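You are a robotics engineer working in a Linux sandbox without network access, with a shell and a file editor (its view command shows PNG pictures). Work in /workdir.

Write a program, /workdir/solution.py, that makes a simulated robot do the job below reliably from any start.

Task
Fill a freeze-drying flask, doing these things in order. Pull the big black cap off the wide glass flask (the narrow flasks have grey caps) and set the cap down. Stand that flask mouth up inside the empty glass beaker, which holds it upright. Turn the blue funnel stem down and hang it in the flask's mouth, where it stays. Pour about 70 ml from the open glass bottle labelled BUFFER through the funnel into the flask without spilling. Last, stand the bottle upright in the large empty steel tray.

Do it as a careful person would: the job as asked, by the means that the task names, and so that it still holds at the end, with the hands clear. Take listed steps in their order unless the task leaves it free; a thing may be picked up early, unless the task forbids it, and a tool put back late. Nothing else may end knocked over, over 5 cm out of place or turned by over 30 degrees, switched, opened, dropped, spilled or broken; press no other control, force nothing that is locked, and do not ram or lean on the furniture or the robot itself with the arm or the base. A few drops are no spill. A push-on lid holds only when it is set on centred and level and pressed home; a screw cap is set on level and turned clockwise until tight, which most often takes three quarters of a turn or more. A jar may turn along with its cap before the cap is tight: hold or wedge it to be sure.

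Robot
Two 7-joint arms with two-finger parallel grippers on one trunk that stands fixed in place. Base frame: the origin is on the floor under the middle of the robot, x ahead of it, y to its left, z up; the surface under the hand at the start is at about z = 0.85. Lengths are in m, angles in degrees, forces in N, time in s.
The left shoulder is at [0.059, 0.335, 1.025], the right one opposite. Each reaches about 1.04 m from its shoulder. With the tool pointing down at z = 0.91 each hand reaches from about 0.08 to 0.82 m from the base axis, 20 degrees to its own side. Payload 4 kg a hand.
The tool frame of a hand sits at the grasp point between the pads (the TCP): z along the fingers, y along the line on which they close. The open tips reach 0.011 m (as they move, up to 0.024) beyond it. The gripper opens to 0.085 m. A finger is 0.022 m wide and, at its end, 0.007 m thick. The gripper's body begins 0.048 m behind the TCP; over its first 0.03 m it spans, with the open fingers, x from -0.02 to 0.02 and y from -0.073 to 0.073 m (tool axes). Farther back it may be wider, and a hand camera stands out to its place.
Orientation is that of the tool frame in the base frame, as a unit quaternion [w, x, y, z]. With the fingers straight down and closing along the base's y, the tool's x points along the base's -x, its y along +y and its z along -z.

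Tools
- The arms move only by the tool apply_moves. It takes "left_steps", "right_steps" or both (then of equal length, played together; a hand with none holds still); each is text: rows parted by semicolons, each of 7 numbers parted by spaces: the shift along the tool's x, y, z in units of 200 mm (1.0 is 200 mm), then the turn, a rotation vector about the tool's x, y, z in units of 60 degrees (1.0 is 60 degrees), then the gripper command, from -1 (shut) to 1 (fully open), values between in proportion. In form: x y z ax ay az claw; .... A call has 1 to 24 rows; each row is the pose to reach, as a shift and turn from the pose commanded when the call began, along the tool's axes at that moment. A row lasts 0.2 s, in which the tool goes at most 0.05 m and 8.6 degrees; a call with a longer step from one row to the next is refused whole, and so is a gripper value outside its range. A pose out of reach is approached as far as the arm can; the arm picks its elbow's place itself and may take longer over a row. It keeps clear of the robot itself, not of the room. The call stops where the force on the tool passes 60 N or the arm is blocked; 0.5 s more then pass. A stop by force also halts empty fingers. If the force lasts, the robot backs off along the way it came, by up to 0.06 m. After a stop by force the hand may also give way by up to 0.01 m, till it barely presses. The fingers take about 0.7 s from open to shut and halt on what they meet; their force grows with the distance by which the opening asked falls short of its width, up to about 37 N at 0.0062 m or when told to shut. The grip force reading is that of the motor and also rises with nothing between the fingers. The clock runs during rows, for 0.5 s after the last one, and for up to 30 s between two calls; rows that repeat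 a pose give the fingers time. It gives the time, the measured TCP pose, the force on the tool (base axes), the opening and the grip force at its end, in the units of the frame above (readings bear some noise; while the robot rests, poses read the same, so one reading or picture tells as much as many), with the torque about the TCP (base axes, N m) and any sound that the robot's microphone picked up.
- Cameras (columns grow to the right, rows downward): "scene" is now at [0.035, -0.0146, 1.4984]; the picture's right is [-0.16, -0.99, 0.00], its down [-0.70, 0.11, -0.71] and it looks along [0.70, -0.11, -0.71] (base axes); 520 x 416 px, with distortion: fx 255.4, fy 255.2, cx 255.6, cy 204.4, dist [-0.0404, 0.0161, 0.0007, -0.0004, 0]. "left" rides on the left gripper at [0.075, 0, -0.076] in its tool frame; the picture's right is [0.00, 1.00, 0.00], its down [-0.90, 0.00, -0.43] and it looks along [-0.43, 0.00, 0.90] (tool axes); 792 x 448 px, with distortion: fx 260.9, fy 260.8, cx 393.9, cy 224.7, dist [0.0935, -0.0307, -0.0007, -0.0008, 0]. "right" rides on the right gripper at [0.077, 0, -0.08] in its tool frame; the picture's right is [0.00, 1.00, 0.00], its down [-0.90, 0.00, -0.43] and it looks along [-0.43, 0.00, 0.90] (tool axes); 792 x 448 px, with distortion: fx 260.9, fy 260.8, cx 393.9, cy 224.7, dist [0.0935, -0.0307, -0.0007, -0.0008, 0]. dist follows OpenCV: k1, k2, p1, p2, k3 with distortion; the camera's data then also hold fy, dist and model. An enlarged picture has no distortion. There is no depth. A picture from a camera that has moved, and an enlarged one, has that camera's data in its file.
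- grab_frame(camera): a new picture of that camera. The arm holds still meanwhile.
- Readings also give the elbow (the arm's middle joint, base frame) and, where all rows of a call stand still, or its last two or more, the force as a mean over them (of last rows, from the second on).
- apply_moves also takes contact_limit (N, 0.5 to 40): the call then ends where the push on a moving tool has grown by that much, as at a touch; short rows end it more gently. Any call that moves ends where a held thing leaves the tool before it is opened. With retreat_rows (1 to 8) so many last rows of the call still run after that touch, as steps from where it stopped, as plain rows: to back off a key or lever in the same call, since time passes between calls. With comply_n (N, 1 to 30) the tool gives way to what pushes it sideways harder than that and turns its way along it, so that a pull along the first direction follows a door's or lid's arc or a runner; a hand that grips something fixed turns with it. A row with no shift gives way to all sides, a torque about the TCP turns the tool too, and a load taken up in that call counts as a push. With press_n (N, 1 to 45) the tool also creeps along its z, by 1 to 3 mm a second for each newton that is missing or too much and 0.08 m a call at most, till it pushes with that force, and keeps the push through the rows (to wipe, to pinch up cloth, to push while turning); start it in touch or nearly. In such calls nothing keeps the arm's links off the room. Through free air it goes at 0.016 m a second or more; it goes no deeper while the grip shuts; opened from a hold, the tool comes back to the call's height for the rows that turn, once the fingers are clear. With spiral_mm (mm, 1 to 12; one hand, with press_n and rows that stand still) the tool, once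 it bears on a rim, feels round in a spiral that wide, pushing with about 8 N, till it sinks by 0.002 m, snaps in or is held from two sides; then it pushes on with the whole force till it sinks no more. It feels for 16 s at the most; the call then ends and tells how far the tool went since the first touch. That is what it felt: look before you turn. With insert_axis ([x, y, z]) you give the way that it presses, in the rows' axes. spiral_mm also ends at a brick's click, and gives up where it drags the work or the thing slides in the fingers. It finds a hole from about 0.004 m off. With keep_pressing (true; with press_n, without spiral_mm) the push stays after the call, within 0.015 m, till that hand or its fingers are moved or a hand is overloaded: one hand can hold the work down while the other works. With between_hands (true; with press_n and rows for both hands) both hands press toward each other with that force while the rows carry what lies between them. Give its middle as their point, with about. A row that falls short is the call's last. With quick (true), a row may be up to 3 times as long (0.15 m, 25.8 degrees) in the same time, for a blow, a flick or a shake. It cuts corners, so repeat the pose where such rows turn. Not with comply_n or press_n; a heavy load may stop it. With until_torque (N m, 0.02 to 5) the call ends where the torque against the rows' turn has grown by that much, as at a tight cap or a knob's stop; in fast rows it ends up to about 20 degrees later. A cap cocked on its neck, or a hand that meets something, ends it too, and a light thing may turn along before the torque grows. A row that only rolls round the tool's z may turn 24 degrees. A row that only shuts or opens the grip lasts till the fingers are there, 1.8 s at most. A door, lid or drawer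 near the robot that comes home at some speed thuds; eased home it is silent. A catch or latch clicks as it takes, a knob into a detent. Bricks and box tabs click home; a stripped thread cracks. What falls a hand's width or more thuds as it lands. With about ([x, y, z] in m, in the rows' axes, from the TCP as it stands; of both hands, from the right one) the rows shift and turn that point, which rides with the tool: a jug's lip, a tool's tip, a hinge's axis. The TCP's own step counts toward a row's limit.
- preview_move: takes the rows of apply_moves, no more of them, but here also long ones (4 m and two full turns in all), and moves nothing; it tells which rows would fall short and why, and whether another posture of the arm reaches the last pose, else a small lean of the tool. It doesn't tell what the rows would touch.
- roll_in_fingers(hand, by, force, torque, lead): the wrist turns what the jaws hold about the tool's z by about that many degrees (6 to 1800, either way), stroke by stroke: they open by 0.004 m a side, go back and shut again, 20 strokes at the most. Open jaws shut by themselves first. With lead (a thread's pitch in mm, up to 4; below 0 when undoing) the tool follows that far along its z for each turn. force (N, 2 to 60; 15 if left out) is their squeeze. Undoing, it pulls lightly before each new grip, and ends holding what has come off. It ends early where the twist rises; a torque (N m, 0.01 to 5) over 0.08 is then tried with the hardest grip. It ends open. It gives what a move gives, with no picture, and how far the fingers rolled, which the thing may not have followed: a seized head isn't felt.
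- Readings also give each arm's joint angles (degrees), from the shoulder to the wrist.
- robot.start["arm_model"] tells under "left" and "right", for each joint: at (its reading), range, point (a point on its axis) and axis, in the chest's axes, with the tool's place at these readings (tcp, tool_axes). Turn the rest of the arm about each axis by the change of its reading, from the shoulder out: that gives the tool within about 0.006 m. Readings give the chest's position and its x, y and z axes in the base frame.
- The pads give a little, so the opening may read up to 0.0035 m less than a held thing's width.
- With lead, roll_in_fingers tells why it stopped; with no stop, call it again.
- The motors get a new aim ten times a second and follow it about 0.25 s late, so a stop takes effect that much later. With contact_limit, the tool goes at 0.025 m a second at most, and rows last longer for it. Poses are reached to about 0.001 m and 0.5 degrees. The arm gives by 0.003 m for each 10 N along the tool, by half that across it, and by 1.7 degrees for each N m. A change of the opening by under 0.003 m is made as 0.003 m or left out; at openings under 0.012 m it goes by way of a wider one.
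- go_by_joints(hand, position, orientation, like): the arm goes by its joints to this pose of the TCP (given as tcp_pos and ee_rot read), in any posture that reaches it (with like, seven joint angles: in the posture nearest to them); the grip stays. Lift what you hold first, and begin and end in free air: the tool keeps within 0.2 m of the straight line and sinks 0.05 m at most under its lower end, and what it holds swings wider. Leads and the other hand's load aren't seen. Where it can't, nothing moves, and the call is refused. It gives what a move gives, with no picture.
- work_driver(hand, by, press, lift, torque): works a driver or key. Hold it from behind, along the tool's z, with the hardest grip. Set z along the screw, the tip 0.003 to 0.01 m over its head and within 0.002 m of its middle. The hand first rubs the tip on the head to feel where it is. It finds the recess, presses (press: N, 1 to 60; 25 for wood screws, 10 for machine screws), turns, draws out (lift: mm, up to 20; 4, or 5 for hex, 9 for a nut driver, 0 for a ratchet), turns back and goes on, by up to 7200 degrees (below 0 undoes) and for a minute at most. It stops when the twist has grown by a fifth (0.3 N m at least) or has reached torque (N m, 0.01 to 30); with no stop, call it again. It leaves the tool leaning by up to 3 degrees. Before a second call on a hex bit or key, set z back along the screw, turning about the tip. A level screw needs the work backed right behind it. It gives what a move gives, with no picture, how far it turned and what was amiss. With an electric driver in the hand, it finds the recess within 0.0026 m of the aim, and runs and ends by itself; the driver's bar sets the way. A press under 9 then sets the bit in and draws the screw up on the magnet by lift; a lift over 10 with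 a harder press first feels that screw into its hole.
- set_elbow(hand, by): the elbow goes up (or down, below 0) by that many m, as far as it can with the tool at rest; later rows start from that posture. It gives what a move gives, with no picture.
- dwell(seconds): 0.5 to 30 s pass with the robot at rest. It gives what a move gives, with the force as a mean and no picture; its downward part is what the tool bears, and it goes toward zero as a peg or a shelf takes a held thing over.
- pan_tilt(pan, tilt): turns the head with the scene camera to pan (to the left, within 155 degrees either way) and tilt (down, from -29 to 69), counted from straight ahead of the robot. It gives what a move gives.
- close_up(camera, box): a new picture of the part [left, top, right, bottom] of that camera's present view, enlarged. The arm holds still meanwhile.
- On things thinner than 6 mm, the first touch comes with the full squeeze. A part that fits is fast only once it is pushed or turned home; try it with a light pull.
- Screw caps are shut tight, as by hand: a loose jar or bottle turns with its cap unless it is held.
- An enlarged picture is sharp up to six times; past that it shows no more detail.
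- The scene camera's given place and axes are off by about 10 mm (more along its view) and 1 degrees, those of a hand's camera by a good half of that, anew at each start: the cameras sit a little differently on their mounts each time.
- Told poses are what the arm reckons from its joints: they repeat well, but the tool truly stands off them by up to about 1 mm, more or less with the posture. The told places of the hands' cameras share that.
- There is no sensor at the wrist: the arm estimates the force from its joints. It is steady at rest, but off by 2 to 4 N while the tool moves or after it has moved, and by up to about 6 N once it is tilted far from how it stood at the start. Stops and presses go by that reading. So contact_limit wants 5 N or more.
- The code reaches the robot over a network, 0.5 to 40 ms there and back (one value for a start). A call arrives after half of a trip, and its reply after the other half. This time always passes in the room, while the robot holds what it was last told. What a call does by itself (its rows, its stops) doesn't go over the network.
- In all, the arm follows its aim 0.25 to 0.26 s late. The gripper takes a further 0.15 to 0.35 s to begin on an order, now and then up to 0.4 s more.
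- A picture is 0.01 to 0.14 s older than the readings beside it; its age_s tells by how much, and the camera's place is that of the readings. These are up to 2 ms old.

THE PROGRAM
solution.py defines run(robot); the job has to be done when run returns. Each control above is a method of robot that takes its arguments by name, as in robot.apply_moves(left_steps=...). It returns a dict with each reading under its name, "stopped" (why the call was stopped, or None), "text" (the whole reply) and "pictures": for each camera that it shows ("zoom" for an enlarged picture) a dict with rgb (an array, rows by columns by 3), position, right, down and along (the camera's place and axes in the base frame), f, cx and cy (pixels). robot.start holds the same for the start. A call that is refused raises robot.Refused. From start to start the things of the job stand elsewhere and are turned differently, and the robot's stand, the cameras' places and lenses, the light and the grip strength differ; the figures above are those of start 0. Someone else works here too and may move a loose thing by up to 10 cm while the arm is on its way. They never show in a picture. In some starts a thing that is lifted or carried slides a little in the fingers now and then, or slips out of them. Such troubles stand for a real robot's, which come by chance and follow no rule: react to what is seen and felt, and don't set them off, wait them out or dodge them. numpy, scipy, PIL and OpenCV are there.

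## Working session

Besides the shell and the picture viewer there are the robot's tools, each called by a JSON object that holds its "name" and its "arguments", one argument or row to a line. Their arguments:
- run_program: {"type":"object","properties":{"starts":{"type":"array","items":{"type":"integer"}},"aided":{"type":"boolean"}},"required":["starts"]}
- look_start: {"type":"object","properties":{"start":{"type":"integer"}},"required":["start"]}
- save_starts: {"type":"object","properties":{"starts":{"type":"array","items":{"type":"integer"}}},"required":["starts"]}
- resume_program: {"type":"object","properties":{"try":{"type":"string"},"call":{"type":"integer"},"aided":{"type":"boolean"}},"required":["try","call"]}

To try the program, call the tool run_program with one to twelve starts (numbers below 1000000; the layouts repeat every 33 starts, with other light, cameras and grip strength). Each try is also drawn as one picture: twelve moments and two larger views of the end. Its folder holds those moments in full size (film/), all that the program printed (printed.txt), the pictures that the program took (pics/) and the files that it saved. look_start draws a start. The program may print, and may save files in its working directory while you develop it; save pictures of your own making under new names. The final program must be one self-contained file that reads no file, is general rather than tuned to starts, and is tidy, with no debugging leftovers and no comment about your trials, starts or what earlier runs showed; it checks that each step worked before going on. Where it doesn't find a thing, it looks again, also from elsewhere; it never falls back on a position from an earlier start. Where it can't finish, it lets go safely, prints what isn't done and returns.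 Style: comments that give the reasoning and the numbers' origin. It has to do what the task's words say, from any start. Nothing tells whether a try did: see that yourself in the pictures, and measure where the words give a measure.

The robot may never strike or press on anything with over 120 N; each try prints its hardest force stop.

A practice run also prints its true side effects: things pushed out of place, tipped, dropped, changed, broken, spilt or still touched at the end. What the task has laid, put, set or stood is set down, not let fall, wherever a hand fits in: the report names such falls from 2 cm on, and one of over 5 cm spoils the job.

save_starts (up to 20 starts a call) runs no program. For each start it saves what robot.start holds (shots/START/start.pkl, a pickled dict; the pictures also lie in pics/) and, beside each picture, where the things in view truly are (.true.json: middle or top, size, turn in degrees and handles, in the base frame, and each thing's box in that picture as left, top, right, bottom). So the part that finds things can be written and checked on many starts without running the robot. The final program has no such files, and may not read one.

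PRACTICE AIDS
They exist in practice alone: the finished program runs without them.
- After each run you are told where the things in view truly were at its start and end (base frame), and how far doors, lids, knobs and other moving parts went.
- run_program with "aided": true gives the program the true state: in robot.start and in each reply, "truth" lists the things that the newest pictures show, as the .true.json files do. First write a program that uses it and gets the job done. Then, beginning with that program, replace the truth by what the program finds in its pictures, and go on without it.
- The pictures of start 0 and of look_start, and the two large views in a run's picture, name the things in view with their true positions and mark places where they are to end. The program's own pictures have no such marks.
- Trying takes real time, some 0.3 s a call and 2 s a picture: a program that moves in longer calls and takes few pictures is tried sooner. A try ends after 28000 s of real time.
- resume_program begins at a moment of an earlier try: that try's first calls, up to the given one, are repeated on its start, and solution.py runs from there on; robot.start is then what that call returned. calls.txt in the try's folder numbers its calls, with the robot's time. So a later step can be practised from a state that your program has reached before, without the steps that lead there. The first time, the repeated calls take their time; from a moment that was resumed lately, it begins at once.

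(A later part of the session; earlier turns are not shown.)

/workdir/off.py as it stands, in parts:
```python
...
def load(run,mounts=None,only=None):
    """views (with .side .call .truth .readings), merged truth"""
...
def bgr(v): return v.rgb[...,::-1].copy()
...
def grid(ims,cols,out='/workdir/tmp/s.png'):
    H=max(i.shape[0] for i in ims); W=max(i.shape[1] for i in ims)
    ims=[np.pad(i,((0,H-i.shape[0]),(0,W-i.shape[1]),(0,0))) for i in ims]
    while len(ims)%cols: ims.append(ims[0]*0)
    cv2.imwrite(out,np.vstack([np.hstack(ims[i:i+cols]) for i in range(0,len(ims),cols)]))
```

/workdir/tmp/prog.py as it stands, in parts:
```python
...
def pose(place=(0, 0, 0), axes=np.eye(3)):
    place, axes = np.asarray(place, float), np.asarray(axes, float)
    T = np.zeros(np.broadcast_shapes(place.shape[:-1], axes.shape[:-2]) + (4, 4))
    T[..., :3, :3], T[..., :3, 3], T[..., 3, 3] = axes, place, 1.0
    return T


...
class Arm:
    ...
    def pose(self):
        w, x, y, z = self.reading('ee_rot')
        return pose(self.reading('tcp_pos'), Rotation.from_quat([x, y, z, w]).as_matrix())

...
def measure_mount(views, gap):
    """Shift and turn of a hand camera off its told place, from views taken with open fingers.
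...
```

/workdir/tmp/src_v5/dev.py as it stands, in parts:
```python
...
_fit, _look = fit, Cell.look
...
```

View /workdir/tmp/s.png

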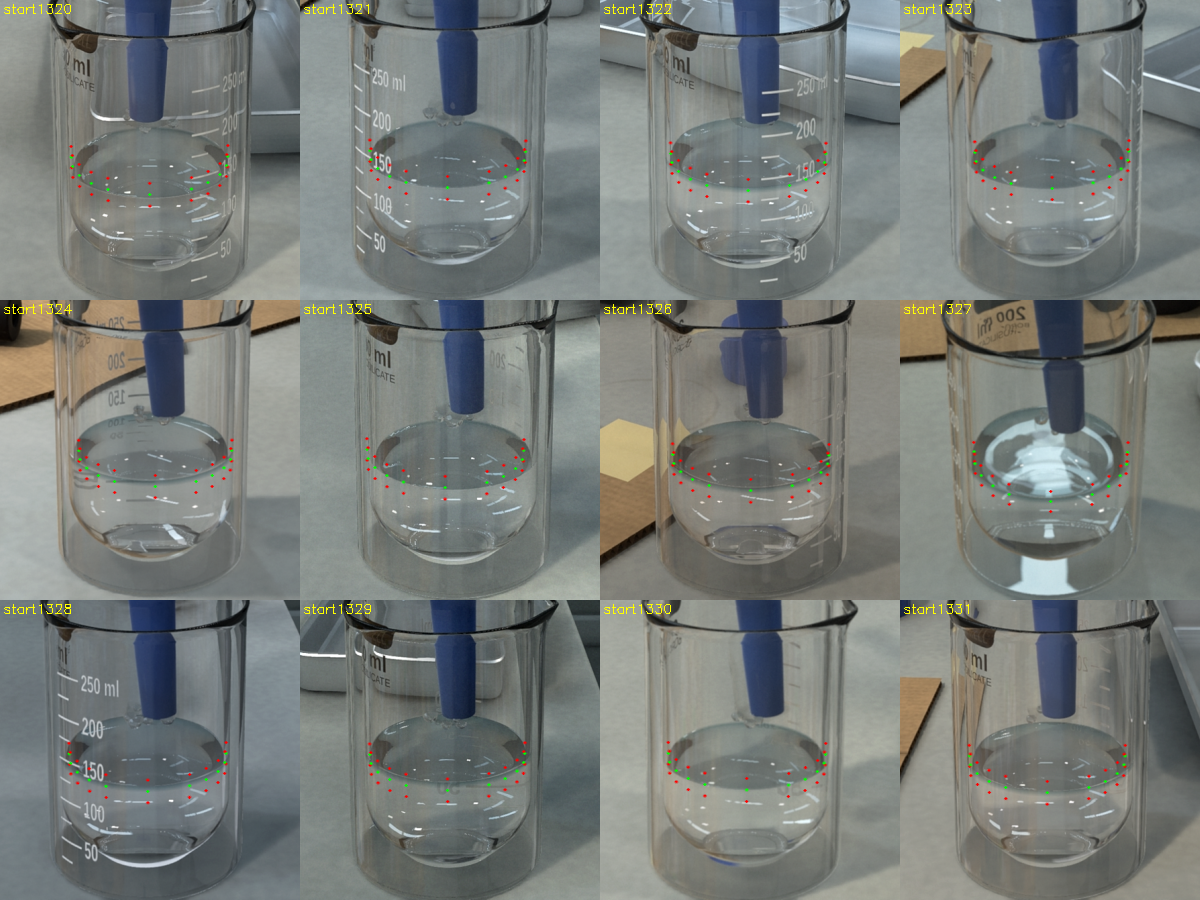

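{"name": "run_program", "arguments": {
  "starts": [1325,1332,1333,1334,1335,1336,1337,1338,1339,1340,1341,1342],
  "aided": false
}}

```text
start 1325: the program ran to its end; ended at 599 s after 291 calls; force stops 0; side effects: none; picture: runs/025_start1325/film.png
truly, at the start (base frame, m): wide glass flask middle [0.76, 0.07, 0.885], turned -116.0 degrees; lab beaker middle [0.387, 0.0, 0.897], turned -39.0 degrees; funnel middle [0.52, 0.252, 0.912], turned -67.0 degrees; lab bottle middle [0.711, -0.381, 0.918], turned -159.0 degrees; steel instrument tray top [0.381, -0.327, 0.851], turned 115.0 degrees; steel instrument tray middle [0.381, -0.327, 0.861], turned 115.0 degrees; cap middle [0.63, -0.37, 0.863], turned -90.0 degrees; long-port rubber valve middle [0.713, 0.174, 0.869], turned -170.0 degrees; valve knob middle [0.734, 0.132, 0.869], turned to -0.0 degrees (shut 0.0, open 180.0); white tabbed stopper middle [0.718, 0.281, 0.865], turned 115.0 degrees; white tabbed stopper middle [0.713, 0.302, 0.862], turned -10.0 degrees; white tabbed stopper middle [0.706, 0.327, 0.863], turned 53.0 degrees; white tabbed stopper middle [0.738, 0.285, 0.863], turned 72.0 degrees; white tabbed stopper middle [0.726, 0.32, 0.863], turned -11.0 degrees; white tabbed stopper middle [0.734, 0.304, 0.863], turned -8.0 degrees; small zip bag middle [0.741, 0.299, 0.86]
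truly, at the end (base frame, m): wide glass flask middle [0.387, 0.0, 0.914], turned 96.0 degrees; lab beaker middle [0.386, 0.0, 0.897], turned -39.0 degrees; funnel middle [0.397, -0.003, 0.966], turned -7.0 degrees; lab bottle middle [0.384, -0.326, 0.919], turned -1.0 degrees; steel instrument tray top [0.381, -0.327, 0.851], turned 115.0 degrees; steel instrument tray middle [0.381, -0.327, 0.861], turned 115.0 degrees
truly, parts that move: valve knob turns from 0 (shut) to 180 (open) degrees: -0 at the start, -0 to -0 on the way, -0 at the end; front carton flap turns from 0 (shut) to 180 (open) degrees: 104 at the start, 104 to 104 on the way, 104 at the end; back carton flap turns from 0 (shut) to 180 (open) degrees: 104 at the start, 104 to 104 on the way, 104 at the end; freeze dryer door turns from 0 (shut) to 115 (open) degrees: 0 at the start, 0 to 0 on the way, 0 at the end; valve knob turns from 0 (shut) to 180 (open) degrees: -0 at the start, -0 to -0 on the way, -0 at the end; valve knob turns from 0 (shut) to 180 (open) degrees: 0 at the start, 0 to 0 on the way, 0 at the end; cool key slides from 0 (shut) to 2 (open) mm: -0 at the start, -0 to -0 on the way, -0 at the end; freeze dryer power switch turns from 11 (shut) to -11 (open) degrees: 11 at the start, 11 to 11 on the way, 11 at the end
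Trouble: the right hand got no good hold of the bottle @163.
Trouble: the right hand got no good hold of the bottle @177.
232:33 235:59 238:65 241:67 244:69 Done; the flask holds about 69 ml.
real 931 cpu 80 calls 276 refused 15

start 1332: the program ran to its end; ended at 575 s after 267 calls; force stops 0; side effects: none; picture: runs/025_start1332/film.png
truly, at the start (base frame, m): wide glass flask middle [0.81, 0.07, 0.885], turned -116.0 degrees; lab beaker middle [0.521, 0.097, 0.897], turned 7.0 degrees; funnel middle [0.454, 0.443, 0.912], turned -127.0 degrees; lab bottle middle [0.529, -0.392, 0.918], turned -160.0 degrees; steel instrument tray top [0.528, -0.195, 0.851], turned -66.0 degrees; steel instrument tray middle [0.528, -0.195, 0.861], turned -66.0 degrees; cap middle [0.68, -0.37, 0.863], turned -90.0 degrees
truly, at the end (base frame, m): wide glass flask middle [0.522, 0.095, 0.914], turned 97.0 degrees; lab beaker middle [0.52, 0.096, 0.897], turned 7.0 degrees; funnel middle [0.527, 0.102, 0.965], turned 54.0 degrees; lab bottle middle [0.529, -0.195, 0.919], turned -150.0 degrees; steel instrument tray top [0.528, -0.195, 0.851], turned -66.0 degrees
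truly, parts that move: valve knob turns from 0 (shut) to 180 (open) degrees: -0 at the start, -0 to -0 on the way, -0 at the end; back carton flap turns from 0 (shut) to 180 (open) degrees: 104 at the start, 104 to 104 on the way, 104 at the end; freeze dryer door turns from 0 (shut) to 115 (open) degrees: 0 at the start, 0 to 0 on the way, 0 at the end; valve knob turns from 0 (shut) to 180 (open) degrees: -0 at the start, -0 to -0 on the way, -0 at the end; valve knob turns from 0 (shut) to 180 (open) degrees: 0 at the start, 0 to 0 on the way, 0 at the end; first manifold knob turns from 0 (shut) to 180 (open) degrees: 0 at the start, 0 to 0 on the way, 0 at the end; front carton flap turns from 0 (shut) to 180 (open) degrees: 104 at the start, 104 to 104 on the way, 104 at the end; freeze dryer power switch turns from 11 (shut) to -11 (open) degrees: 11 at the start, 11 to 11 on the way, 11 at the end
  STOPPED 158 apply_moves stopped in row 5 (right hand): the held thing left the tool; the commanded pose is now the measured one
Trouble: the bottle slipped out of the right hand @159.
  [169 hunt bottle None]224:24 227:48 230:60 233:66 236:67 239:71 Done; the flask holds about 71 ml.
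real 856 cpu 59 calls 264 refused 3

start 1333: the program ran to its end; ended at 523 s after 240 calls; force stops 0; side effects: none; picture: runs/025_start1333/film.png
truly, at the start (base frame, m): wide glass flask middle [0.76, 0.02, 0.885], turned -116.0 degrees; lab beaker middle [0.438, 0.095, 0.897], turned -2.0 degrees; funnel middle [0.375, 0.268, 0.912], turned 149.0 degrees; lab bottle middle [0.531, -0.061, 0.918], turned 155.0 degrees; steel instrument tray top [0.367, -0.138, 0.851], turned 80.0 degrees; steel instrument tray middle [0.367, -0.138, 0.861], turned 80.0 degrees; cap middle [0.63, -0.42, 0.863], turned -90.0 degrees
truly, at the end (base frame, m): wide glass flask middle [0.439, 0.096, 0.914], turned 97.0 degrees; lab beaker middle [0.438, 0.095, 0.897], turned -2.0 degrees; funnel middle [0.441, 0.105, 0.965], turned 76.0 degrees; lab bottle middle [0.37, -0.139, 0.919], turned 171.0 degrees; steel instrument tray top [0.367, -0.138, 0.851], turned 80.0 degrees
truly, parts that move: valve knob turns from 0 (shut) to 180 (open) degrees: -0 at the start, -0 to -0 on the way, -0 at the end; back carton flap turns from 0 (shut) to 180 (open) degrees: 104 at the start, 104 to 104 on the way, 104 at the end; valve knob turns from 0 (shut) to 180 (open) degrees: 0 at the start, 0 to 0 on the way, 0 at the end; freeze dryer door turns from 0 (shut) to 115 (open) degrees: 0 at the start, 0 to 0 on the way, 0 at the end; valve knob turns from 0 (shut) to 180 (open) degrees: -0 at the start, -0 to -0 on the way, -0 at the end; front carton flap turns from 0 (shut) to 180 (open) degrees: 104 at the start, 104 to 104 on the way, 104 at the end
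200:28 203:57 206:66 209:69 Done; the flask holds about 69 ml.
real 845 cpu 71 calls 237 refused 3

start 1334: the program ran to its end; ended at 519 s after 243 calls; force stops 0; side effects: none; picture: runs/025_start1334/film.png
truly, at the start (base frame, m): wide glass flask middle [0.76, 0.07, 0.885], turned -116.0 degrees; lab beaker middle [0.397, 0.141, 0.897], turned -27.0 degrees; funnel middle [0.535, 0.319, 0.912], turned -107.0 degrees; lab bottle middle [0.59, -0.46, 0.918], turned 119.0 degrees; steel instrument tray top [0.372, -0.134, 0.851], turned -91.0 degrees; steel instrument tray middle [0.372, -0.134, 0.861], turned -91.0 degrees; cap middle [0.63, -0.37, 0.863], turned -90.0 degrees; long-port rubber valve middle [0.713, 0.174, 0.869], turned -170.0 degrees; white tabbed stopper middle [0.718, 0.281, 0.865], turned 115.0 degrees; white tabbed stopper middle [0.713, 0.302, 0.862], turned -10.0 degrees; white tabbed stopper middle [0.706, 0.327, 0.863], turned 53.0 degrees; white tabbed stopper middle [0.726, 0.32, 0.863], turned -11.0 degrees
truly, at the end (base frame, m): wide glass flask middle [0.4, 0.145, 0.914], turned 95.0 degrees; lab beaker middle [0.397, 0.145, 0.897], turned -27.0 degrees; funnel middle [0.404, 0.152, 0.965], turned 55.0 degrees; lab bottle middle [0.373, -0.135, 0.919], turned 180.0 degrees; steel instrument tray top [0.372, -0.134, 0.851], turned -91.0 degrees
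truly, parts that move: valve knob turns from 0 (shut) to 180 (open) degrees: -0 at the start, -0 to -0 on the way, -0 at the end; front carton flap turns from 0 (shut) to 180 (open) degrees: 104 at the start, 104 to 104 on the way, 104 at the end; freeze dryer door turns from 0 (shut) to 115 (open) degrees: 0 at the start, 0 to 0 on the way, 0 at the end; valve knob turns from 0 (shut) to 180 (open) degrees: -0 at the start, -0 to -0 on the way, -0 at the end; valve knob turns from 0 (shut) to 180 (open) degrees: 0 at the start, 0 to 0 on the way, 0 at the end; cool key slides from 0 (shut) to 2 (open) mm: -0 at the start, -0 to -0 on the way, -0 at the end; freeze dryer power switch turns from 11 (shut) to -11 (open) degrees: 11 at the start, 11 to 11 on the way, 11 at the end; vacuum key slides from 0 (shut) to 2 (open) mm: -0 at the start, -0 to -0 on the way, -0 at the end
202:24 205:43 208:59 211:62 214:67 217:72 Done; the flask holds about 72 ml.
real 880 cpu 59 calls 241 refused 2

start 1335: the program ran to its end; ended at 547 s after 254 calls; force stops 0; side effects: none; picture: runs/025_start1335/film.png
truly, at the start (base frame, m): wide glass flask middle [0.76, 0.12, 0.885], turned -116.0 degrees; lab beaker middle [0.352, -0.065, 0.897], turned -56.0 degrees; funnel middle [0.479, 0.453, 0.912], turned 158.0 degrees; lab bottle middle [0.744, -0.265, 0.918], turned 97.0 degrees; steel instrument tray top [0.403, -0.326, 0.851], turned 0.0 degrees; steel instrument tray middle [0.403, -0.326, 0.861], turned 0.0 degrees; long-port rubber valve middle [0.713, 0.224, 0.869], turned -170.0 degrees; valve knob middle [0.734, 0.182, 0.869], turned to -0.0 degrees (shut 0.0, open 180.0); white tabbed stopper middle [0.718, 0.331, 0.865], turned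 115.0 degrees; white tabbed stopper middle [0.713, 0.352, 0.862], turned -10.0 degrees; white tabbed stopper middle [0.706, 0.377, 0.863], turned 53.0 degrees; white tabbed stopper middle [0.738, 0.335, 0.863], turned 72.0 degrees; white tabbed stopper middle [0.726, 0.37, 0.863], turned -11.0 degrees; white tabbed stopper middle [0.734, 0.354, 0.863], turned -8.0 degrees
truly, at the end (base frame, m): wide glass flask middle [0.351, -0.064, 0.914], turned 93.0 degrees; lab beaker middle [0.351, -0.064, 0.897], turned -56.0 degrees; funnel middle [0.35, -0.056, 0.965], turned 97.0 degrees; lab bottle middle [0.401, -0.326, 0.919], turned 179.0 degrees; steel instrument tray middle [0.403, -0.326, 0.861], turned 0.0 degrees
truly, parts that move: valve knob turns from 0 (shut) to 180 (open) degrees: -0 at the start, -0 to -0 on the way, -0 at the end; front carton flap turns from 0 (shut) to 180 (open) degrees: 104 at the start, 104 to 104 on the way, 104 at the end; back carton flap turns from 0 (shut) to 180 (open) degrees: 104 at the start, 104 to 104 on the way, 104 at the end; freeze dryer door turns from 0 (shut) to 115 (open) degrees: 0 at the start, 0 to 0 on the way, 0 at the end; valve knob turns from 0 (shut) to 180 (open) degrees: -0 at the start, -0 to -0 on the way, -0 at the end; valve knob turns from 0 (shut) to 180 (open) degrees: 0 at the start, 0 to 0 on the way, 0 at the end; freeze dryer power switch turns from 11 (shut) to -11 (open) degrees: 11 at the start, 11 to 11 on the way, 11 at the end; cool key slides from 0 (shut) to 2 (open) mm: -0 at the start, -0 to -0 on the way, -0 at the end
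206:27 209:47 212:60 215:64 218:67 221:68 Done; the flask holds about 68 ml.
real 850 cpu 58 calls 249 refused 5

start 1336: the program ran to its end; ended at 485 s after 231 calls; force stops 0; side effects: none; picture: runs/025_start1336/film.png
truly, at the start (base frame, m): wide glass flask middle [0.76, 0.02, 0.885], turned -116.0 degrees; lab beaker middle [0.384, 0.096, 0.897], turned -170.0 degrees; funnel middle [0.481, 0.403, 0.912], turned 3.0 degrees; lab bottle middle [0.547, -0.338, 0.918], turned 86.0 degrees; steel instrument tray top [0.386, -0.37, 0.851], turned -96.0 degrees; white tabbed stopper middle [0.706, 0.277, 0.863], turned 53.0 degrees; white tabbed stopper middle [0.713, 0.252, 0.862], turned -10.0 degrees; white tabbed stopper middle [0.718, 0.231, 0.865], turned 115.0 degrees; long-port rubber valve middle [0.713, 0.124, 0.869], turned -170.0 degrees; steel instrument tray middle [0.386, -0.37, 0.861], turned -96.0 degrees; white tabbed stopper middle [0.726, 0.27, 0.863], turned -11.0 degrees; white tabbed stopper middle [0.734, 0.254, 0.863], turned -8.0 degrees; white tabbed stopper middle [0.738, 0.235, 0.863], turned 72.0 degrees; white tabbed stopper middle [0.734, 0.287, 0.863], turned 75.0 degrees; small zip bag middle [0.741, 0.249, 0.86]; valve knob middle [0.734, 0.082, 0.869], turned to -0.0 degrees (shut 0.0, open 180.0)
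truly, at the end (base frame, m): wide glass flask middle [0.379, 0.091, 0.914], turned 96.0 degrees; lab beaker middle [0.381, 0.091, 0.897], turned -170.0 degrees; funnel middle [0.373, 0.099, 0.966], turned 117.0 degrees; lab bottle middle [0.383, -0.367, 0.919], turned 102.0 degrees; steel instrument tray middle [0.386, -0.37, 0.861], turned -96.0 degrees
truly, parts that move: valve knob turns from 0 (shut) to 180 (open) degrees: -0 at the start, -0 to -0 on the way, -0 at the end; front carton flap turns from 0 (shut) to 180 (open) degrees: 104 at the start, 104 to 104 on the way, 104 at the end; valve knob turns from 0 (shut) to 180 (open) degrees: -0 at the start, -0 to -0 on the way, -0 at the end; valve knob turns from 0 (shut) to 180 (open) degrees: 0 at the start, 0 to 0 on the way, 0 at the end; freeze dryer door turns from 0 (shut) to 115 (open) degrees: 0 at the start, 0 to 0 on the way, 0 at the end; cool key slides from 0 (shut) to 2 (open) mm: -0 at the start, -0 to -0 on the way, -0 at the end; freeze dryer power switch turns from 11 (shut) to -11 (open) degrees: 11 at the start, 11 to 11 on the way, 11 at the end
198:24 201:41 204:65 207:68 Done; the flask holds about 68 ml.
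real 759 cpu 56 calls 231 refused 0

start 1337: the program ran to its end; ended at 512 s after 249 calls; force stops 0; side effects: none; picture: runs/025_start1337/film.png
truly, at the start (base frame, m): wide glass flask middle [0.76, 0.12, 0.885], turned -116.0 degrees; lab beaker middle [0.458, 0.052, 0.897], turned -16.0 degrees; funnel middle [0.544, 0.264, 0.912], turned -85.0 degrees; lab bottle middle [0.53, -0.401, 0.918], turned 18.0 degrees; steel instrument tray top [0.461, -0.256, 0.851], turned -9.0 degrees; steel instrument tray middle [0.461, -0.256, 0.861], turned -9.0 degrees; cap middle [0.63, -0.32, 0.863], turned -90.0 degrees; long-port rubber valve middle [0.713, 0.224, 0.869], turned -170.0 degrees
truly, at the end (base frame, m): wide glass flask middle [0.458, 0.049, 0.914], turned 96.0 degrees; lab beaker middle [0.457, 0.05, 0.897], turned -16.0 degrees; funnel middle [0.467, 0.05, 0.966], turned 11.0 degrees; lab bottle middle [0.462, -0.258, 0.919], turned 31.0 degrees
truly, parts that move: valve knob turns from 0 (shut) to 180 (open) degrees: -0 at the start, -0 to -0 on the way, -0 at the end; front carton flap turns from 0 (shut) to 180 (open) degrees: 104 at the start, 104 to 104 on the way, 104 at the end; freeze dryer door turns from 0 (shut) to 115 (open) degrees: 0 at the start, 0 to 0 on the way, 0 at the end; valve knob turns from 0 (shut) to 180 (open) degrees: -0 at the start, -0 to -0 on the way, -0 at the end; valve knob turns from 0 (shut) to 180 (open) degrees: 0 at the start, 0 to 0 on the way, 0 at the end; first manifold knob turns from 0 (shut) to 180 (open) degrees: 0 at the start, 0 to 0 on the way, 0 at the end; cool key slides from 0 (shut) to 2 (open) mm: -0 at the start, -0 to -0 on the way, -0 at the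 end; freeze dryer power switch turns from 11 (shut) to -11 (open) degrees: 11 at the start, 11 to 11 on the way, 11 at the end
203:41 206:60 209:61 212:64 215:67 218:71 Done; the flask holds about 71 ml.
real 845 cpu 58 calls 244 refused 5

start 1338: the program ran to its end; ended at 504 s after 238 calls; force stops 0; side effects: none; picture: runs/025_start1338/film.png
truly, at the start (base frame, m): wide glass flask middle [0.76, 0.02, 0.885], turned -116.0 degrees; lab beaker middle [0.417, -0.099, 0.897], turned -66.0 degrees; funnel middle [0.406, 0.364, 0.912], turned 38.0 degrees; lab bottle middle [0.446, -0.253, 0.918], turned -22.0 degrees; steel instrument tray top [0.408, -0.447, 0.851], turned 86.0 degrees; long-port rubber valve middle [0.713, 0.124, 0.869], turned -170.0 degrees; white tabbed stopper middle [0.713, 0.252, 0.862], turned -10.0 degrees; white tabbed stopper middle [0.718, 0.231, 0.865], turned 115.0 degrees; white tabbed stopper middle [0.706, 0.277, 0.863], turned 53.0 degrees; white tabbed stopper middle [0.726, 0.27, 0.863], turned -11.0 degrees; white tabbed stopper middle [0.738, 0.235, 0.863], turned 72.0 degrees; white tabbed stopper middle [0.734, 0.254, 0.863], turned -8.0 degrees; valve knob middle [0.734, 0.082, 0.869], turned to -0.0 degrees (shut 0.0, open 180.0); steel instrument tray middle [0.408, -0.447, 0.861], turned 86.0 degrees; small zip bag middle [0.741, 0.249, 0.86]; white tabbed stopper middle [0.734, 0.287, 0.863], turned 75.0 degrees
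truly, at the end (base frame, m): wide glass flask middle [0.421, -0.099, 0.914], turned 63.0 degrees; lab beaker middle [0.42, -0.098, 0.897], turned -67.0 degrees; funnel middle [0.417, -0.091, 0.966], turned 111.0 degrees; lab bottle middle [0.407, -0.446, 0.919], turned -51.0 degrees; steel instrument tray top [0.408, -0.447, 0.851], turned 86.0 degrees; steel instrument tray middle [0.408, -0.447, 0.861], turned 86.0 degrees
truly, parts that move: valve knob turns from 0 (shut) to 180 (open) degrees: -0 at the start, -0 to -0 on the way, -0 at the end; front carton flap turns from 0 (shut) to 180 (open) degrees: 104 at the start, 104 to 104 on the way, 104 at the end; back carton flap turns from 0 (shut) to 180 (open) degrees: 104 at the start, 104 to 104 on the way, 104 at the end; valve knob turns from 0 (shut) to 180 (open) degrees: -0 at the start, -0 to -0 on the way, -0 at the end; valve knob turns from 0 (shut) to 180 (open) degrees: 0 at the start, 0 to 0 on the way, 0 at the end; freeze dryer door turns from 0 (shut) to 115 (open) degrees: 0 at the start, 0 to 0 on the way, 0 at the end
201:43 204:63 207:63 210:66 213:71 Done; the flask holds about 71 ml.
real 805 cpu 59 calls 237 refused 1

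start 1339: the program ran to its end; ended at 758 s after 333 calls; force stops 0; side effects: none; picture: runs/025_start1339/film.png
truly, at the start (base frame, m): wide glass flask middle [0.76, 0.07, 0.885], turned -116.0 degrees; lab beaker middle [0.436, 0.091, 0.897], turned 147.0 degrees; funnel middle [0.519, 0.242, 0.912], turned -12.0 degrees; lab bottle middle [0.536, -0.183, 0.918], turned 16.0 degrees; steel instrument tray top [0.366, -0.102, 0.851], turned 109.0 degrees; steel instrument tray middle [0.366, -0.102, 0.861], turned 109.0 degrees
truly, at the end (base frame, m): wide glass flask middle [0.432, 0.088, 0.914], turned 95.0 degrees; lab beaker middle [0.434, 0.088, 0.897], turned 149.0 degrees; funnel middle [0.426, 0.095, 0.966], turned 122.0 degrees; lab bottle middle [0.363, -0.103, 0.919], turned 47.0 degrees; steel instrument tray top [0.366, -0.102, 0.851], turned 109.0 degrees
truly, parts that move: valve knob turns from 0 (shut) to 180 (open) degrees: -0 at the start, -0 to -0 on the way, -0 at the end; front carton flap turns from 0 (shut) to 180 (open) degrees: 104 at the start, 104 to 104 on the way, 104 at the end; back carton flap turns from 0 (shut) to 180 (open) degrees: 104 at the start, 104 to 104 on the way, 104 at the end; freeze dryer door turns from 0 (shut) to 115 (open) degrees: 0 at the start, 0 to 0 on the way, 0 at the end; valve knob turns from 0 (shut) to 180 (open) degrees: -0 at the start, -0 to -0 on the way, -0 at the end; valve knob turns from 0 (shut) to 180 (open) degrees: 0 at the start, 0 to 0 on the way, 0 at the end
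  [47 hunt wide flask None]  [63 hunt funnel None]Trouble: the bottle was not found @94.
291:38 294:63 297:64 300:70 Done; the flask holds about 70 ml.
real 950 cpu 107 calls 329 refused 4

start 1340: the program ran to its end; ended at 538 s after 242 calls; force stops 0; side effects: none; picture: runs/025_start1340/film.png
truly, at the start (base frame, m): wide glass flask middle [0.76, 0.02, 0.885], turned -116.0 degrees; lab beaker middle [0.346, -0.057, 0.897], turned -135.0 degrees; funnel middle [0.462, 0.229, 0.912], turned 68.0 degrees; lab bottle middle [0.573, -0.331, 0.918], turned 133.0 degrees; steel instrument tray top [0.396, -0.514, 0.851], turned -38.0 degrees; long-port rubber valve middle [0.713, 0.124, 0.869], turned -170.0 degrees; white tabbed stopper middle [0.718, 0.231, 0.865], turned 115.0 degrees; white tabbed stopper middle [0.713, 0.252, 0.862], turned -10.0 degrees; white tabbed stopper middle [0.706, 0.277, 0.863], turned 53.0 degrees; valve knob middle [0.734, 0.082, 0.869], turned to -0.0 degrees (shut 0.0, open 180.0); white tabbed stopper middle [0.726, 0.27, 0.863], turned -11.0 degrees; white tabbed stopper middle [0.738, 0.235, 0.863], turned 72.0 degrees; white tabbed stopper middle [0.734, 0.254, 0.863], turned -8.0 degrees; small zip bag middle [0.741, 0.249, 0.86]; white tabbed stopper middle [0.734, 0.287, 0.863], turned 75.0 degrees; cap middle [0.63, -0.42, 0.863], turned -90.0 degrees
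truly, at the end (base frame, m): wide glass flask middle [0.344, -0.054, 0.914], turned 93.0 degrees; lab beaker middle [0.345, -0.054, 0.897], turned -136.0 degrees; funnel middle [0.34, -0.046, 0.965], turned 112.0 degrees; lab bottle middle [0.396, -0.513, 0.919], turned 119.0 degrees; steel instrument tray top [0.396, -0.514, 0.851], turned -38.0 degrees; steel instrument tray middle [0.396, -0.514, 0.861], turned -38.0 degrees
truly, parts that move: valve knob turns from 0 (shut) to 180 (open) degrees: -0 at the start, -0 to -0 on the way, -0 at the end; front carton flap turns from 0 (shut) to 180 (open) degrees: 104 at the start, 104 to 104 on the way, 104 at the end; back carton flap turns from 0 (shut) to 180 (open) degrees: 104 at the start, 104 to 104 on the way, 104 at the end; valve knob turns from 0 (shut) to 180 (open) degrees: 0 at the start, 0 to 0 on the way, 0 at the end; valve knob turns from 0 (shut) to 180 (open) degrees: -0 at the start, -0 to -0 on the way, -0 at the end; freeze dryer door turns from 0 (shut) to 115 (open) degrees: 0 at the start, 0 to 0 on the way, 0 at the end; cool key slides from 0 (shut) to 2 (open) mm: -0 at the start, -0 to -0 on the way, -0 at the end; freeze dryer power switch turns from 11 (shut) to -11 (open) degrees: 11 at the start, 11 to 11 on the way, 11 at the end
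201:35 204:55 207:64 210:66 213:68 Done; the flask holds about 68 ml.
real 886 cpu 88 calls 239 refused 3

start 1341: the program ran to its end; ended at 518 s after 251 calls; force stops 0; side effects: none; picture: runs/025_start1341/film.png
truly, at the start (base frame, m): wide glass flask middle [0.76, 0.07, 0.885], turned -116.0 degrees; lab beaker middle [0.53, -0.227, 0.897], turned -48.0 degrees; funnel middle [0.523, 0.344, 0.912], turned -35.0 degrees; lab bottle middle [0.543, -0.41, 0.918], turned -96.0 degrees; steel instrument tray top [0.35, -0.431, 0.851], turned -89.0 degrees; steel instrument tray middle [0.35, -0.431, 0.861], turned -89.0 degrees; cap middle [0.63, -0.37, 0.863], turned -90.0 degrees; long-port rubber valve middle [0.713, 0.174, 0.869], turned -170.0 degrees; valve knob middle [0.734, 0.132, 0.869], turned to -0.0 degrees (shut 0.0, open 180.0); white tabbed stopper middle [0.718, 0.281, 0.865], turned 115.0 degrees; white tabbed stopper middle [0.713, 0.302, 0.862], turned -10.0 degrees; white tabbed stopper middle [0.706, 0.328, 0.863], turned 53.0 degrees; white tabbed stopper middle [0.738, 0.285, 0.863], turned 72.0 degrees; white tabbed stopper middle [0.726, 0.32, 0.863], turned -11.0 degrees; white tabbed stopper middle [0.734, 0.305, 0.863], turned -8.0 degrees; small zip bag middle [0.741, 0.299, 0.86]
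truly, at the end (base frame, m): wide glass flask middle [0.531, -0.227, 0.914], turned 94.0 degrees; lab beaker middle [0.53, -0.226, 0.897], turned -48.0 degrees; funnel middle [0.538, -0.222, 0.965], turned 36.0 degrees; lab bottle middle [0.349, -0.431, 0.919], turned -98.0 degrees; steel instrument tray top [0.35, -0.431, 0.851], turned -89.0 degrees; steel instrument tray middle [0.35, -0.431, 0.861], turned -89.0 degrees
truly, parts that move: valve knob turns from 0 (shut) to 180 (open) degrees: -0 at the start, -0 to -0 on the way, -0 at the end; front carton flap turns from 0 (shut) to 180 (open) degrees: 104 at the start, 104 to 104 on the way, 104 at the end; back carton flap turns from 0 (shut) to 180 (open) degrees: 104 at the start, 104 to 104 on the way, 104 at the end; freeze dryer door turns from 0 (shut) to 115 (open) degrees: 0 at the start, 0 to 0 on the way, 0 at the end; valve knob turns from 0 (shut) to 180 (open) degrees: -0 at the start, -0 to -0 on the way, -0 at the end; valve knob turns from 0 (shut) to 180 (open) degrees: 0 at the start, 0 to 0 on the way, 0 at the end; cool key slides from 0 (shut) to 2 (open) mm: -0 at the start, -0 to -0 on the way, -0 at the end; freeze dryer power switch turns from 11 (shut) to -11 (open) degrees: 11 at the start, 11 to 11 on the way, 11 at the end
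209:32 212:51 215:62 218:65 221:67 224:70 Done; the flask holds about 70 ml.
real 808 cpu 63 calls 251 refused 0

start 1342: the program ran to its end; ended at 592 s after 284 calls; force stops 0; side effects: none; picture: runs/025_start1342/film.png
truly, at the start (base frame, m): wide glass flask middle [0.76, 0.02, 0.885], turned -116.0 degrees; lab beaker middle [0.373, 0.017, 0.897], turned -127.0 degrees; funnel middle [0.416, 0.363, 0.912], turned 118.0 degrees; lab bottle middle [0.475, -0.477, 0.918], turned -146.0 degrees; steel instrument tray top [0.45, -0.236, 0.851], turned 81.0 degrees; steel instrument tray middle [0.45, -0.236, 0.861], turned 81.0 degrees; cap middle [0.63, -0.42, 0.863], turned -90.0 degrees
truly, at the end (base frame, m): wide glass flask middle [0.369, 0.014, 0.914], turned 97.0 degrees; lab beaker middle [0.37, 0.017, 0.897], turned -127.0 degrees; funnel middle [0.373, 0.022, 0.965], turned 59.0 degrees; lab bottle middle [0.449, -0.234, 0.919], turned -100.0 degrees; steel instrument tray top [0.45, -0.236, 0.851], turned 81.0 degrees
truly, parts that move: valve knob turns from 0 (shut) to 180 (open) degrees: -0 at the start, -0 to -0 on the way, -0 at the end; front carton flap turns from 0 (shut) to 180 (open) degrees: 104 at the start, 104 to 104 on the way, 104 at the end; back carton flap turns from 0 (shut) to 180 (open) degrees: 104 at the start, 104 to 104 on the way, 104 at the end; valve knob turns from 0 (shut) to 180 (open) degrees: -0 at the start, -0 to -0 on the way, -0 at the end; valve knob turns from 0 (shut) to 180 (open) degrees: 0 at the start, 0 to 0 on the way, 0 at the end; freeze dryer door turns from 0 (shut) to 115 (open) degrees: 0 at the start, 0 to 0 on the way, 0 at the end; cool key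 slides from 0 (shut) to 2 (open) mm: -0 at the start, -0 to -0 on the way, -0 at the end; freeze dryer power switch turns from 11 (shut) to -11 (open) degrees: 11 at the start, 11 to 11 on the way, 11 at the end
  STOPPED 61 apply_moves stopped in row 4 (right hand): the held thing left the tool; the commanded pose is now the measured one
  heard 61 thud
Trouble: the black cap slipped out of the right hand @62.
  [72 hunt black cap None]Trouble: the right hand got no good hold of the bottle @181.
Trouble: the right hand got no good hold of the bottle @195.
250:35 253:58 256:77 Done; the flask holds about 77 ml.
real 883 cpu 75 calls 282 refused 2
```

```bash
cd /workdir; cat > t_m.py <<'EOF'
from off import *
run=sys.argv[1]; L=pickle.load(open(f'runs/{run}/log.pkl','rb')); last=None
for i,e in enumerate(L,1):
    if 'mounts' in e:
        m=np.concatenate([e['mounts']['left'],e['mounts']['right']])
        if last is None or abs(m-last).max()>1e-6: print(i,'L',(m[:3]*1000).round(1),np.degrees(m[3:6]).round(2),'R',(m[6:9]*1000).round(1),np.degrees(m[9:]).round(2))
        last=m
print([ (i,e['kw']['camera'][0]) for i,e in enumerate(L,1) if e['call']=='grab_frame' and i<135])
EOF
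python t_m.py 025_start1339; python show.py 025_start1339 30 135 -o | cut -c1-150 | head -30
```

```text
3 L [0. 0. 0.] [0. 0. 0.] R [0. 0. 0.] [0. 0. 0.]
18 L [-3.9 -0.8 -0.6] [-0.53  0.07  0.51] R [0. 0. 0.] [0. 0. 0.]
34 L [-3.9 -0.8 -0.6] [-0.53  0.07  0.51] R [11.1 -4.1 16.7] [-1.45 -0.6  -0.12]
112 L [-4.4 -0.6 -0.4] [-0.54  0.34  0.46] R [11.1 -4.1 16.7] [-1.45 -0.6  -0.12]
128 L [-4.4 -0.6 -0.4] [-0.54  0.34  0.46] R [10.5  4.6  1.9] [ 0.33 -0.54 -0.59]
[(3, 'l'), (5, 'l'), (7, 'l'), (9, 'l'), (11, 'l'), (14, 'l'), (18, 'r'), (20, 'r'), (22, 'r'), (25, 'r'), (28, 'r'), (30, 'r'), (34, 'l'), (36, 'l'), (38, 'l'), (40, 'l'), (42, 'l'), (45, 'l'), (50, 'l'), (52, 'l'), (54, 'l'), (56, 'l'), (58, 'l'), (61, 'l'), (66, 'l'), (68, 'l'), (70, 'l'), (72, 'l'), (74, 'l'), (77, 'l'), (82, 'r'), (84, 'r'), (86, 'r'), (89, 'r'), (92, 'r'), (94, 'r'), (97, 'l'), (99, 'l'), (101, 'l'), (103, 'l'), (105, 'l'), (108, 'l'), (112, 'r'), (114, 'r'), (116, 'r'), (119, 'r'), (122, 'r'), (124, 'r'), (128, 'l'), (130, 'l'), (134, 'l')]
   f0 CAPPED_FLASK fit<settle<find [128] s [0.52 0.48] c [1. 1.] d [-0.4  0.1  0.1] 0.3° err 
   f2 CAPPED_FLASK fit<settle<<genexp [128] s [0.51 0.49] c [1. 1.] d [-7.9 -2.1 -0.1] 4.3° err 
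   f5 BEAKER fit<settle<confirm [128] s [0. 0.] c [0. 0.] d [0. 0. 0.] 0.0° err 
   f6 FUNNEL fit<settle<confirm [128] s [0.66] c [0.1] d [-0.7 -0.   0. ] 0.0° err 
   f7 CAPPED_FLASK fit<settle<find [130] s [0.46 0.6 ] c [1. 1.] d [ 0.2  0.3 -0.1] 0.1° err 
   f9 CAPPED_FLASK fit<settle<<genexp [130] s [0.46 0.61] c [1. 1.] d [-7.9 -4.1 -0.1] 4.2° err 
   f12 BEAKER fit<settle<confirm [130] s [0. 0.] c [0. 0.] d [0. 0. 0.] 0.0° err 
   f13 FUNNEL fit<settle<confirm [130] s [0.] c [0.] d [0. 0. 0.] 0.0° err 
   f14 CAPPED_FLASK fit<<genexp<best_of [134] s [0.4  0.63] c [1.  0.1] d [ 0.3 -0.3 -0.5] 9.8° err 
   f15 CAPPED_FLASK fit<<genexp<best_of [134] s [0.47 0.58] c [1.  0.1] d [-0.8  0.3 -3.4] 3.7° err 
   f16 CAPPED_FLASK fit<<genexp<best_of [134] s [0.41 0.63] c [1.  0.1] d [-0.6  0.1 -1.3] 5.9° err 
```

```bash
cd /workdir; python show.py 025_start1342 172 212 | grep -v "settle<conf\|settle<<gen" | cut -c1-150; echo; python show.py 025_start1325 155 190 | grep -v "settle<conf\|settle<<gen" | cut -c1-150
```

```text
172 apply r t371 [ 0.42  -0.533  0.952] g0.0851 F [-1 -3  1]  
   f190 BOTTLE fit<settle<find [173] s [0.53 0.41] c [1. 1.] d [-0.5 -0.3 -0. ] 0.0° err 
174 apply r t376 [ 0.472 -0.481  0.912] g0.0851 F [ 0 -3  2]  
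175 apply r t377 [ 0.472 -0.481  0.912] g0.0683 F [ 0 -3  2]  
176 apply r t379 [ 0.471 -0.481  0.942] g0.0673 F [ 0 -2 -4]  
   f195 BOTTLE fit<<genexp<best_of [177] s [0.13 0.07] c [1.  0.5] d [ 0.5  0.  -2. ] 3.2° err 
   f215 BOTTLE fit<<genexp<best_of [177] s [0.85 0.45] c [1.  0.2] d [0.8 0.7 6.1] 1.4° err 
   f240 BOTTLE fit<<genexp<best_of [177] s [0.85 0.39] c [1.  0.2] d [-2.9 -3.1 -6.7] 1.7° err 
178 apply r t386 [ 0.472 -0.481  0.936] g0.0673 F [ 0 -3 -3] stopped in row 1 (right hand): the force 
179 dwell r t387 [ 0.472 -0.481  0.936] g0.0673 F [ 0 -3 -3]  
180 apply r t389 [ 0.472 -0.481  0.936] g0.0851 F [ 1 -4 -1]  
181 apply r t390 [ 0.418 -0.533  0.951] g0.0851 F [ 0 -2  1]  
182 apply r t391 [ 0.418 -0.534  1.044] g0.0851 F [ 1 -2 -1]  
183 go_by r t393 [ 0.393 -0.558  1.062] g0.0851 F [ 2 -3  1]  
184 apply r t394 [ 0.393 -0.558  1.062] g0.0851 F [ 2 -3  1]  
   f325 BOTTLE fit<settle<find [185] s [0.88 0.41] c [1. 1.] d [-0.  0.  0.] 0.0° err 
186 apply r t396 [ 0.418 -0.533  0.951] g0.0851 F [ 1 -3  3]  
   f332 BOTTLE fit<settle<find [187] s [0.52 0.4 ] c [1. 1.] d [ 0.1  0.4 -0.1] 0.0° err 
188 apply r t400 [ 0.471 -0.48   0.912] g0.0851 F [-2 -3  0]  
189 apply r t402 [ 0.471 -0.481  0.912] g0.0677 F [ 0 -1  2]  
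190 apply r t404 [ 0.471 -0.48   0.943] g0.0680 F [ 1 -1  2]  
   f337 BOTTLE fit<<genexp<best_of [191] s [0.11 0.03] c [1.  0.5] d [ 0.4 -0.2 -0.9] 1.1° err 
   f362 BOTTLE fit<<genexp<best_of [191] s [0.85 0.32] c [1.  0.4] d [-3.5 -2.4  4.7] 1.4° err 
   f388 BOTTLE fit<<genexp<best_of [191] s [0.85 0.37] c [1.  0.4] d [-5.9 -4.9 -9. ] 13.4° err 
192 apply r t410 [ 0.471 -0.481  0.943] g0.0680 F [ 0 -2  1] stopped in row 1 (right hand): the force 
193 dwell r t412 [ 0.471 -0.481  0.943] g0.0680 F [ 1 -2  0]  
194 apply r t413 [ 0.471 -0.481  0.943] g0.0851 F [ 1 -2  0]  
195 apply r t415 [ 0.418 -0.534  0.952] g0.0851 F [ 0 -1  0]  
196 apply r t416 [ 0.419 -0.533  1.043] g0.0851 F [ 1 -2  0]  
197 go_by r t417 [ 0.394 -0.558  1.062] g0.0851 F [ 2 -2 -2]  
198 apply r t418 [ 0.394 -0.558  1.062] g0.0851 F [ 1 -2 -1]  
   f467 BOTTLE fit<settle<find [199] s [0.88 0.41] c [1. 1.] d [ 4.7  5.3 -0. ] 0.0° err 
200 apply r t420 [ 0.424 -0.528  0.951] g0.0851 F [ 0 -2  1]  
   f474 BOTTLE fit<settle<find [201] s [0.52 0.42] c [1. 1.] d [-0.1 -0.1 -0. ] 0.0° err 
202 apply r t424 [ 0.476 -0.475  0.913] g0.0851 F [ 1 -3  2]  
203 apply r t426 [ 0.476 -0.475  0.912] g0.0683 F [ 2 -2  0]  
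204 apply r t427 [ 0.475 -0.475  0.942] g0.0683 F [ 1 -2 -4]  
   f479 BOTTLE fit<<genexp<best_of [205] s [0.22 0.33] c [1.  0.6] d [ 0.4  0.6 -0.2] 6.4° err 
   f480 BOTTLE fit<<genexp<best_of [205] s [0.55 0.34] c [1.  0.6] d [ 1.3  1.5 -0.6] 0.2° err 
   f481 BOTTLE fit<<genexp<best_of [205] s [0.54 0.34] c [1.  0.6] d [ 2.1  2.2 -1. ] 7.7° err 
206 apply r t429 [ 0.475 -0.476  1.091] g0.0683 F [ 2 -4 -6]  
   f482 BOTTLE fit<<genexp<best_of [207] s [0.24 0.36] c [1.  0.7] d [-1.3 -0.8  0.6] 6.0° err 
   f483 BOTTLE fit<<genexp<best_of [207] s [0.56 0.38] c [1.  0.6] d [-1.  -0.4  0. ] 0.3° err 
   f484 BOTTLE fit<<genexp<best_of [207] s [0.34 0.49] c [1.  0.7] d [2.8 2.8 1.5] 3.9° err 
208 go_by r t434 [ 0.262 -0.232  1.175] g0.0683 F [ 0 -3 -1]  
209 go_by r t437 [ 0.269 -0.075  1.078] g0.0683 F [-2 -6 -1]  
210 go_by l t445 [0.468 0.184 1.096] g0.0505 F [ 0  1 -2]  
   f486 BEAKER fit<settle<find [211, 212] s [0.64 0.57] c [0.7 1. ] d [-0.7  1.7 -0.3] 0.0° err 
   f491 FUNNEL fit<<genexp<see_fun [211, 212] s [0.57] c [1.2] d [-1.4 -0.8  0.8] 0.6° err 
   f492 FUNNEL fit<<genexp<see_fun [211, 212] s [0.57] c [1.2] d [-2.7 -1.8 -0.5] 3.9° err 
   f493 BOTTLE fit<<genexp<best_of [211, 212] s [0.26 0.29] c [1.  0.6] d [-0.1  0.9 -0. ] 4.6° err 
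   f494 BOTTLE fit<<genexp<best_of [211, 212] s [0.61 0.42] c [1.  0.7] d [-0.1  1.1 -0.1] 0.8° err 
   f495 BOTTLE fit<<genexp<best_of [211, 212] s [0.62 0.41] c [1.  0.7] d [-0.5  2.2 -0.8] 7.2° err 

   f149 BOTTLE fit<settle<find [155] s [0.65 0.35] c [1. 1.] d [ 0.1  0.6 -0.5] 0.0° err 
156 apply r t331 [ 0.706 -0.376  0.911] g0.0853 F [ 2 -1  1]  
157 apply r t332 [ 0.706 -0.377  0.911] g0.0692 F [ 2 -1  0]  
158 apply r t335 [ 0.707 -0.376  0.943] g0.0685 F [ 3 -2  4]  
   f154 BOTTLE fit<<genexp<best_of [159] s [0.11 0.03] c [1.  0.5] d [-3.4  2.7 -0.6] 5.3° err 
   f174 BOTTLE fit<<genexp<best_of [159] s [0.81 0.  ] c [0.9 0. ] d [-0.2  0.4 -1.3] 0.2° err 
   f205 BOTTLE fit<<genexp<best_of [159] s [0.81 0.  ] c [0.9 0. ] d [-10.   10.2  -9.9] 13.1° err 
160 apply r t345 [ 0.707 -0.376  0.943] g0.0685 F [ 3 -2  0] stopped in row 1 (right hand): the force 
161 dwell r t346 [ 0.707 -0.376  0.943] g0.0685 F [ 2 -2 -1]  
162 apply r t348 [ 0.707 -0.376  0.943] g0.0848 F [ 2 -2 -1]  
163 apply r t349 [ 0.653 -0.324  0.952] g0.0848 F [2 0 0]  
164 apply r t351 [ 0.653 -0.324  1.039] g0.0853 F [ 4 -2  0]  
165 go_by r t353 [ 0.61  -0.322  1.062] g0.0848 F [ 2 -1  1]  
166 apply r t354 [ 0.611 -0.322  1.061] g0.0848 F [ 2 -1  0]  
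   f284 BOTTLE fit<settle<find [167] s [0.79 0.33] c [1. 1.] d [-0.5  0.3 -0. ] 0.0° err 
168 apply r t356 [ 0.64  -0.34   0.952] g0.0853 F [ 3 -2 -1]  
   f291 BOTTLE fit<settle<find [169] s [0.45 0.28] c [1. 1.] d [-3.3  0.7 -0. ] 0.0° err 
170 apply r t360 [ 0.702 -0.376  0.912] g0.0848 F [ 3 -2  2]  
171 apply r t362 [ 0.702 -0.376  0.912] g0.0696 F [ 3 -3  2]  
172 apply r t364 [ 0.703 -0.376  0.942] g0.0692 F [ 2 -3 -3]  
   f296 BOTTLE fit<<genexp<best_of [173] s [0.12 0.21] c [1.  0.5] d [ 3.5 -1.8 -1. ] 1.2° err 
   f316 BOTTLE fit<<genexp<best_of [173] s [0.72 0.52] c [1.  0.2] d [ 3.2 -2.4  7.6] 0.3° err 
   f341 BOTTLE fit<<genexp<best_of [173] s [0.72 0.51] c [1.  0.2] d [-1.5  0.4 -5.3] 0.5° err 
174 apply r t372 [ 0.702 -0.377  0.934] g0.0692 F [ 3 -1 -2] stopped in row 1 (right hand): the force 
175 dwell r t373 [ 0.702 -0.377  0.934] g0.0692 F [ 3 -1 -2]  
176 apply r t375 [ 0.702 -0.376  0.934] g0.0853 F [ 4 -3  1]  
177 apply r t376 [ 0.637 -0.339  0.952] g0.0853 F [ 3 -3  0]  
178 apply r t378 [ 0.637 -0.338  1.04 ] g0.0853 F [ 4 -2  1]  
179 go_by r t382 [ 0.676 -0.268  1.062] g0.0853 F [ 2 -2  1]  
180 apply r t383 [ 0.676 -0.268  1.062] g0.0853 F [ 2 -2  1]  
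   f426 BOTTLE fit<settle<find [181] s [0.75 0.41] c [1. 1.] d [ 5.5  0.5 -0. ] 0.0° err 
182 apply r t385 [ 0.69  -0.302  0.952] g0.0853 F [ 1 -2  0]  
   f433 BOTTLE fit<settle<find [183] s [0.59 0.46] c [1. 1.] d [ 0.7 -0.2  0.1] 0.0° err 
184 apply r t389 [ 0.71  -0.374  0.912] g0.0853 F [ 2 -2  0]  
185 apply r t390 [ 0.71  -0.374  0.912] g0.0687 F [ 4 -2  0]  
186 apply r t392 [ 0.709 -0.374  0.941] g0.0687 F [ 3 -1 -5]  
   f438 BOTTLE fit<<genexp<best_of [187] s [0.31 0.21] c [1.  0.6] d [ 1.3  1.  -1.7] 4.5° err 
   f439 BOTTLE fit<<genexp<best_of [187] s [0.67 0.46] c [1.  0.6] d [ 1.4 -1.2 -1.7] 0.4° err 
   f440 BOTTLE fit<<genexp<best_of [187] s [0.66 0.49] c [1.  0.6] d [ 1.9 -2.7 -2.2] 7.2° err 
188 apply r t394 [ 0.71  -0.375  1.084] g0.0687 F [ 3 -2 -4]  
   f441 BOTTLE fit<<genexp<best_of [189] s [0.65 0.47] c [1.  0.6] d [-0.3  0.3  1. ] 8.2° err 
   f442 BOTTLE fit<<genexp<best_of [189] s [0.64 0.51] c [1.  0.6] d [-0.5 -0.1  0.3] 0.1° err 
   f443 BOTTLE fit<<genexp<best_of [189] s [0.63 0.5 ] c [1.  0.6] d [-0.1 -1.2 -0.4] 7.6° err 
190 go_by r t398 [ 0.664 -0.291  1.341] g0.0687 F [ 4 -3 -4]  
```

```bash
cd /workdir; cat > t_m2.py <<'EOF'
from off import *
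import prog
run=sys.argv[1]
_ls=prog.least_squares; _fit=prog.fit
def ls(f,x,**k):
    r=_ls(f,x,**k); print('   n',len(r.fun)-9,'cost %.1f'%r.cost,(r.x[:3]*1000).round(1),np.degrees(r.x[3:]).round(2)); return r
def ft(*a,**k):
    m=_fit(*a,**k); print('   pads',m.scores,(m.pose[:3,3]*1000).round(1)); return m
prog.least_squares=ls; prog.fit=ft
for calls in sys.argv[2:]:
    V=load(run,None,list(map(int,calls.split(','))))[0]
    print(calls); prog.measure_mount(V,V[0].gap)
    grid([cv2.resize(bgr(v),None,fx=.7,fy=.7,interpolation=cv2.INTER_AREA) for v in V],3)
EOF
python t_m2.py 025_start1339 112,114,116,119,122,124 18,20,22,25,28,30
```

```text
112,114,116,119,122,124
   n 639 cost 2726.2 [11.1  3.  12. ] [-0.13 -0.64 -0.36]
   n 567 cost 197.1 [10.6  4.1 11.8] [-0.   -0.54 -0.44]
   n 524 cost 39.8 [10.3  4.  11.7] [-0.03 -0.51 -0.44]
   pads [0.7058] [-4.  -0.5  9.3]
   n 523 cost 74.8 [10.4  4.3  2. ] [ 0.32 -0.52 -0.59]
   pads [0.6907] [ 0.4 -0.3  0.7]
   n 459 cost 32.3 [10.6  4.6  1.8] [ 0.32 -0.55 -0.6 ]
18,20,22,25,28,30
   n 629 cost 2949.6 [10.4  3.  12. ] [-0.08 -0.51 -0.39]
   n 553 cost 207.2 [10.6  5.1 12.2] [ 0.1  -0.53 -0.38]
   n 509 cost 45.9 [10.3  5.4 12. ] [ 0.11 -0.51 -0.38]
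   pads [0.4331] [-5.2 -0.3 -1.9]
   n 509 cost 67.5 [11.  -0.4 11.6] [-0.64 -0.56 -0.26]
   pads [0.3711] [-0.6  0.1 -4.8]
   n 452 cost 43.7 [11.1 -3.6 15.9] [-1.35 -0.6  -0.13]
```

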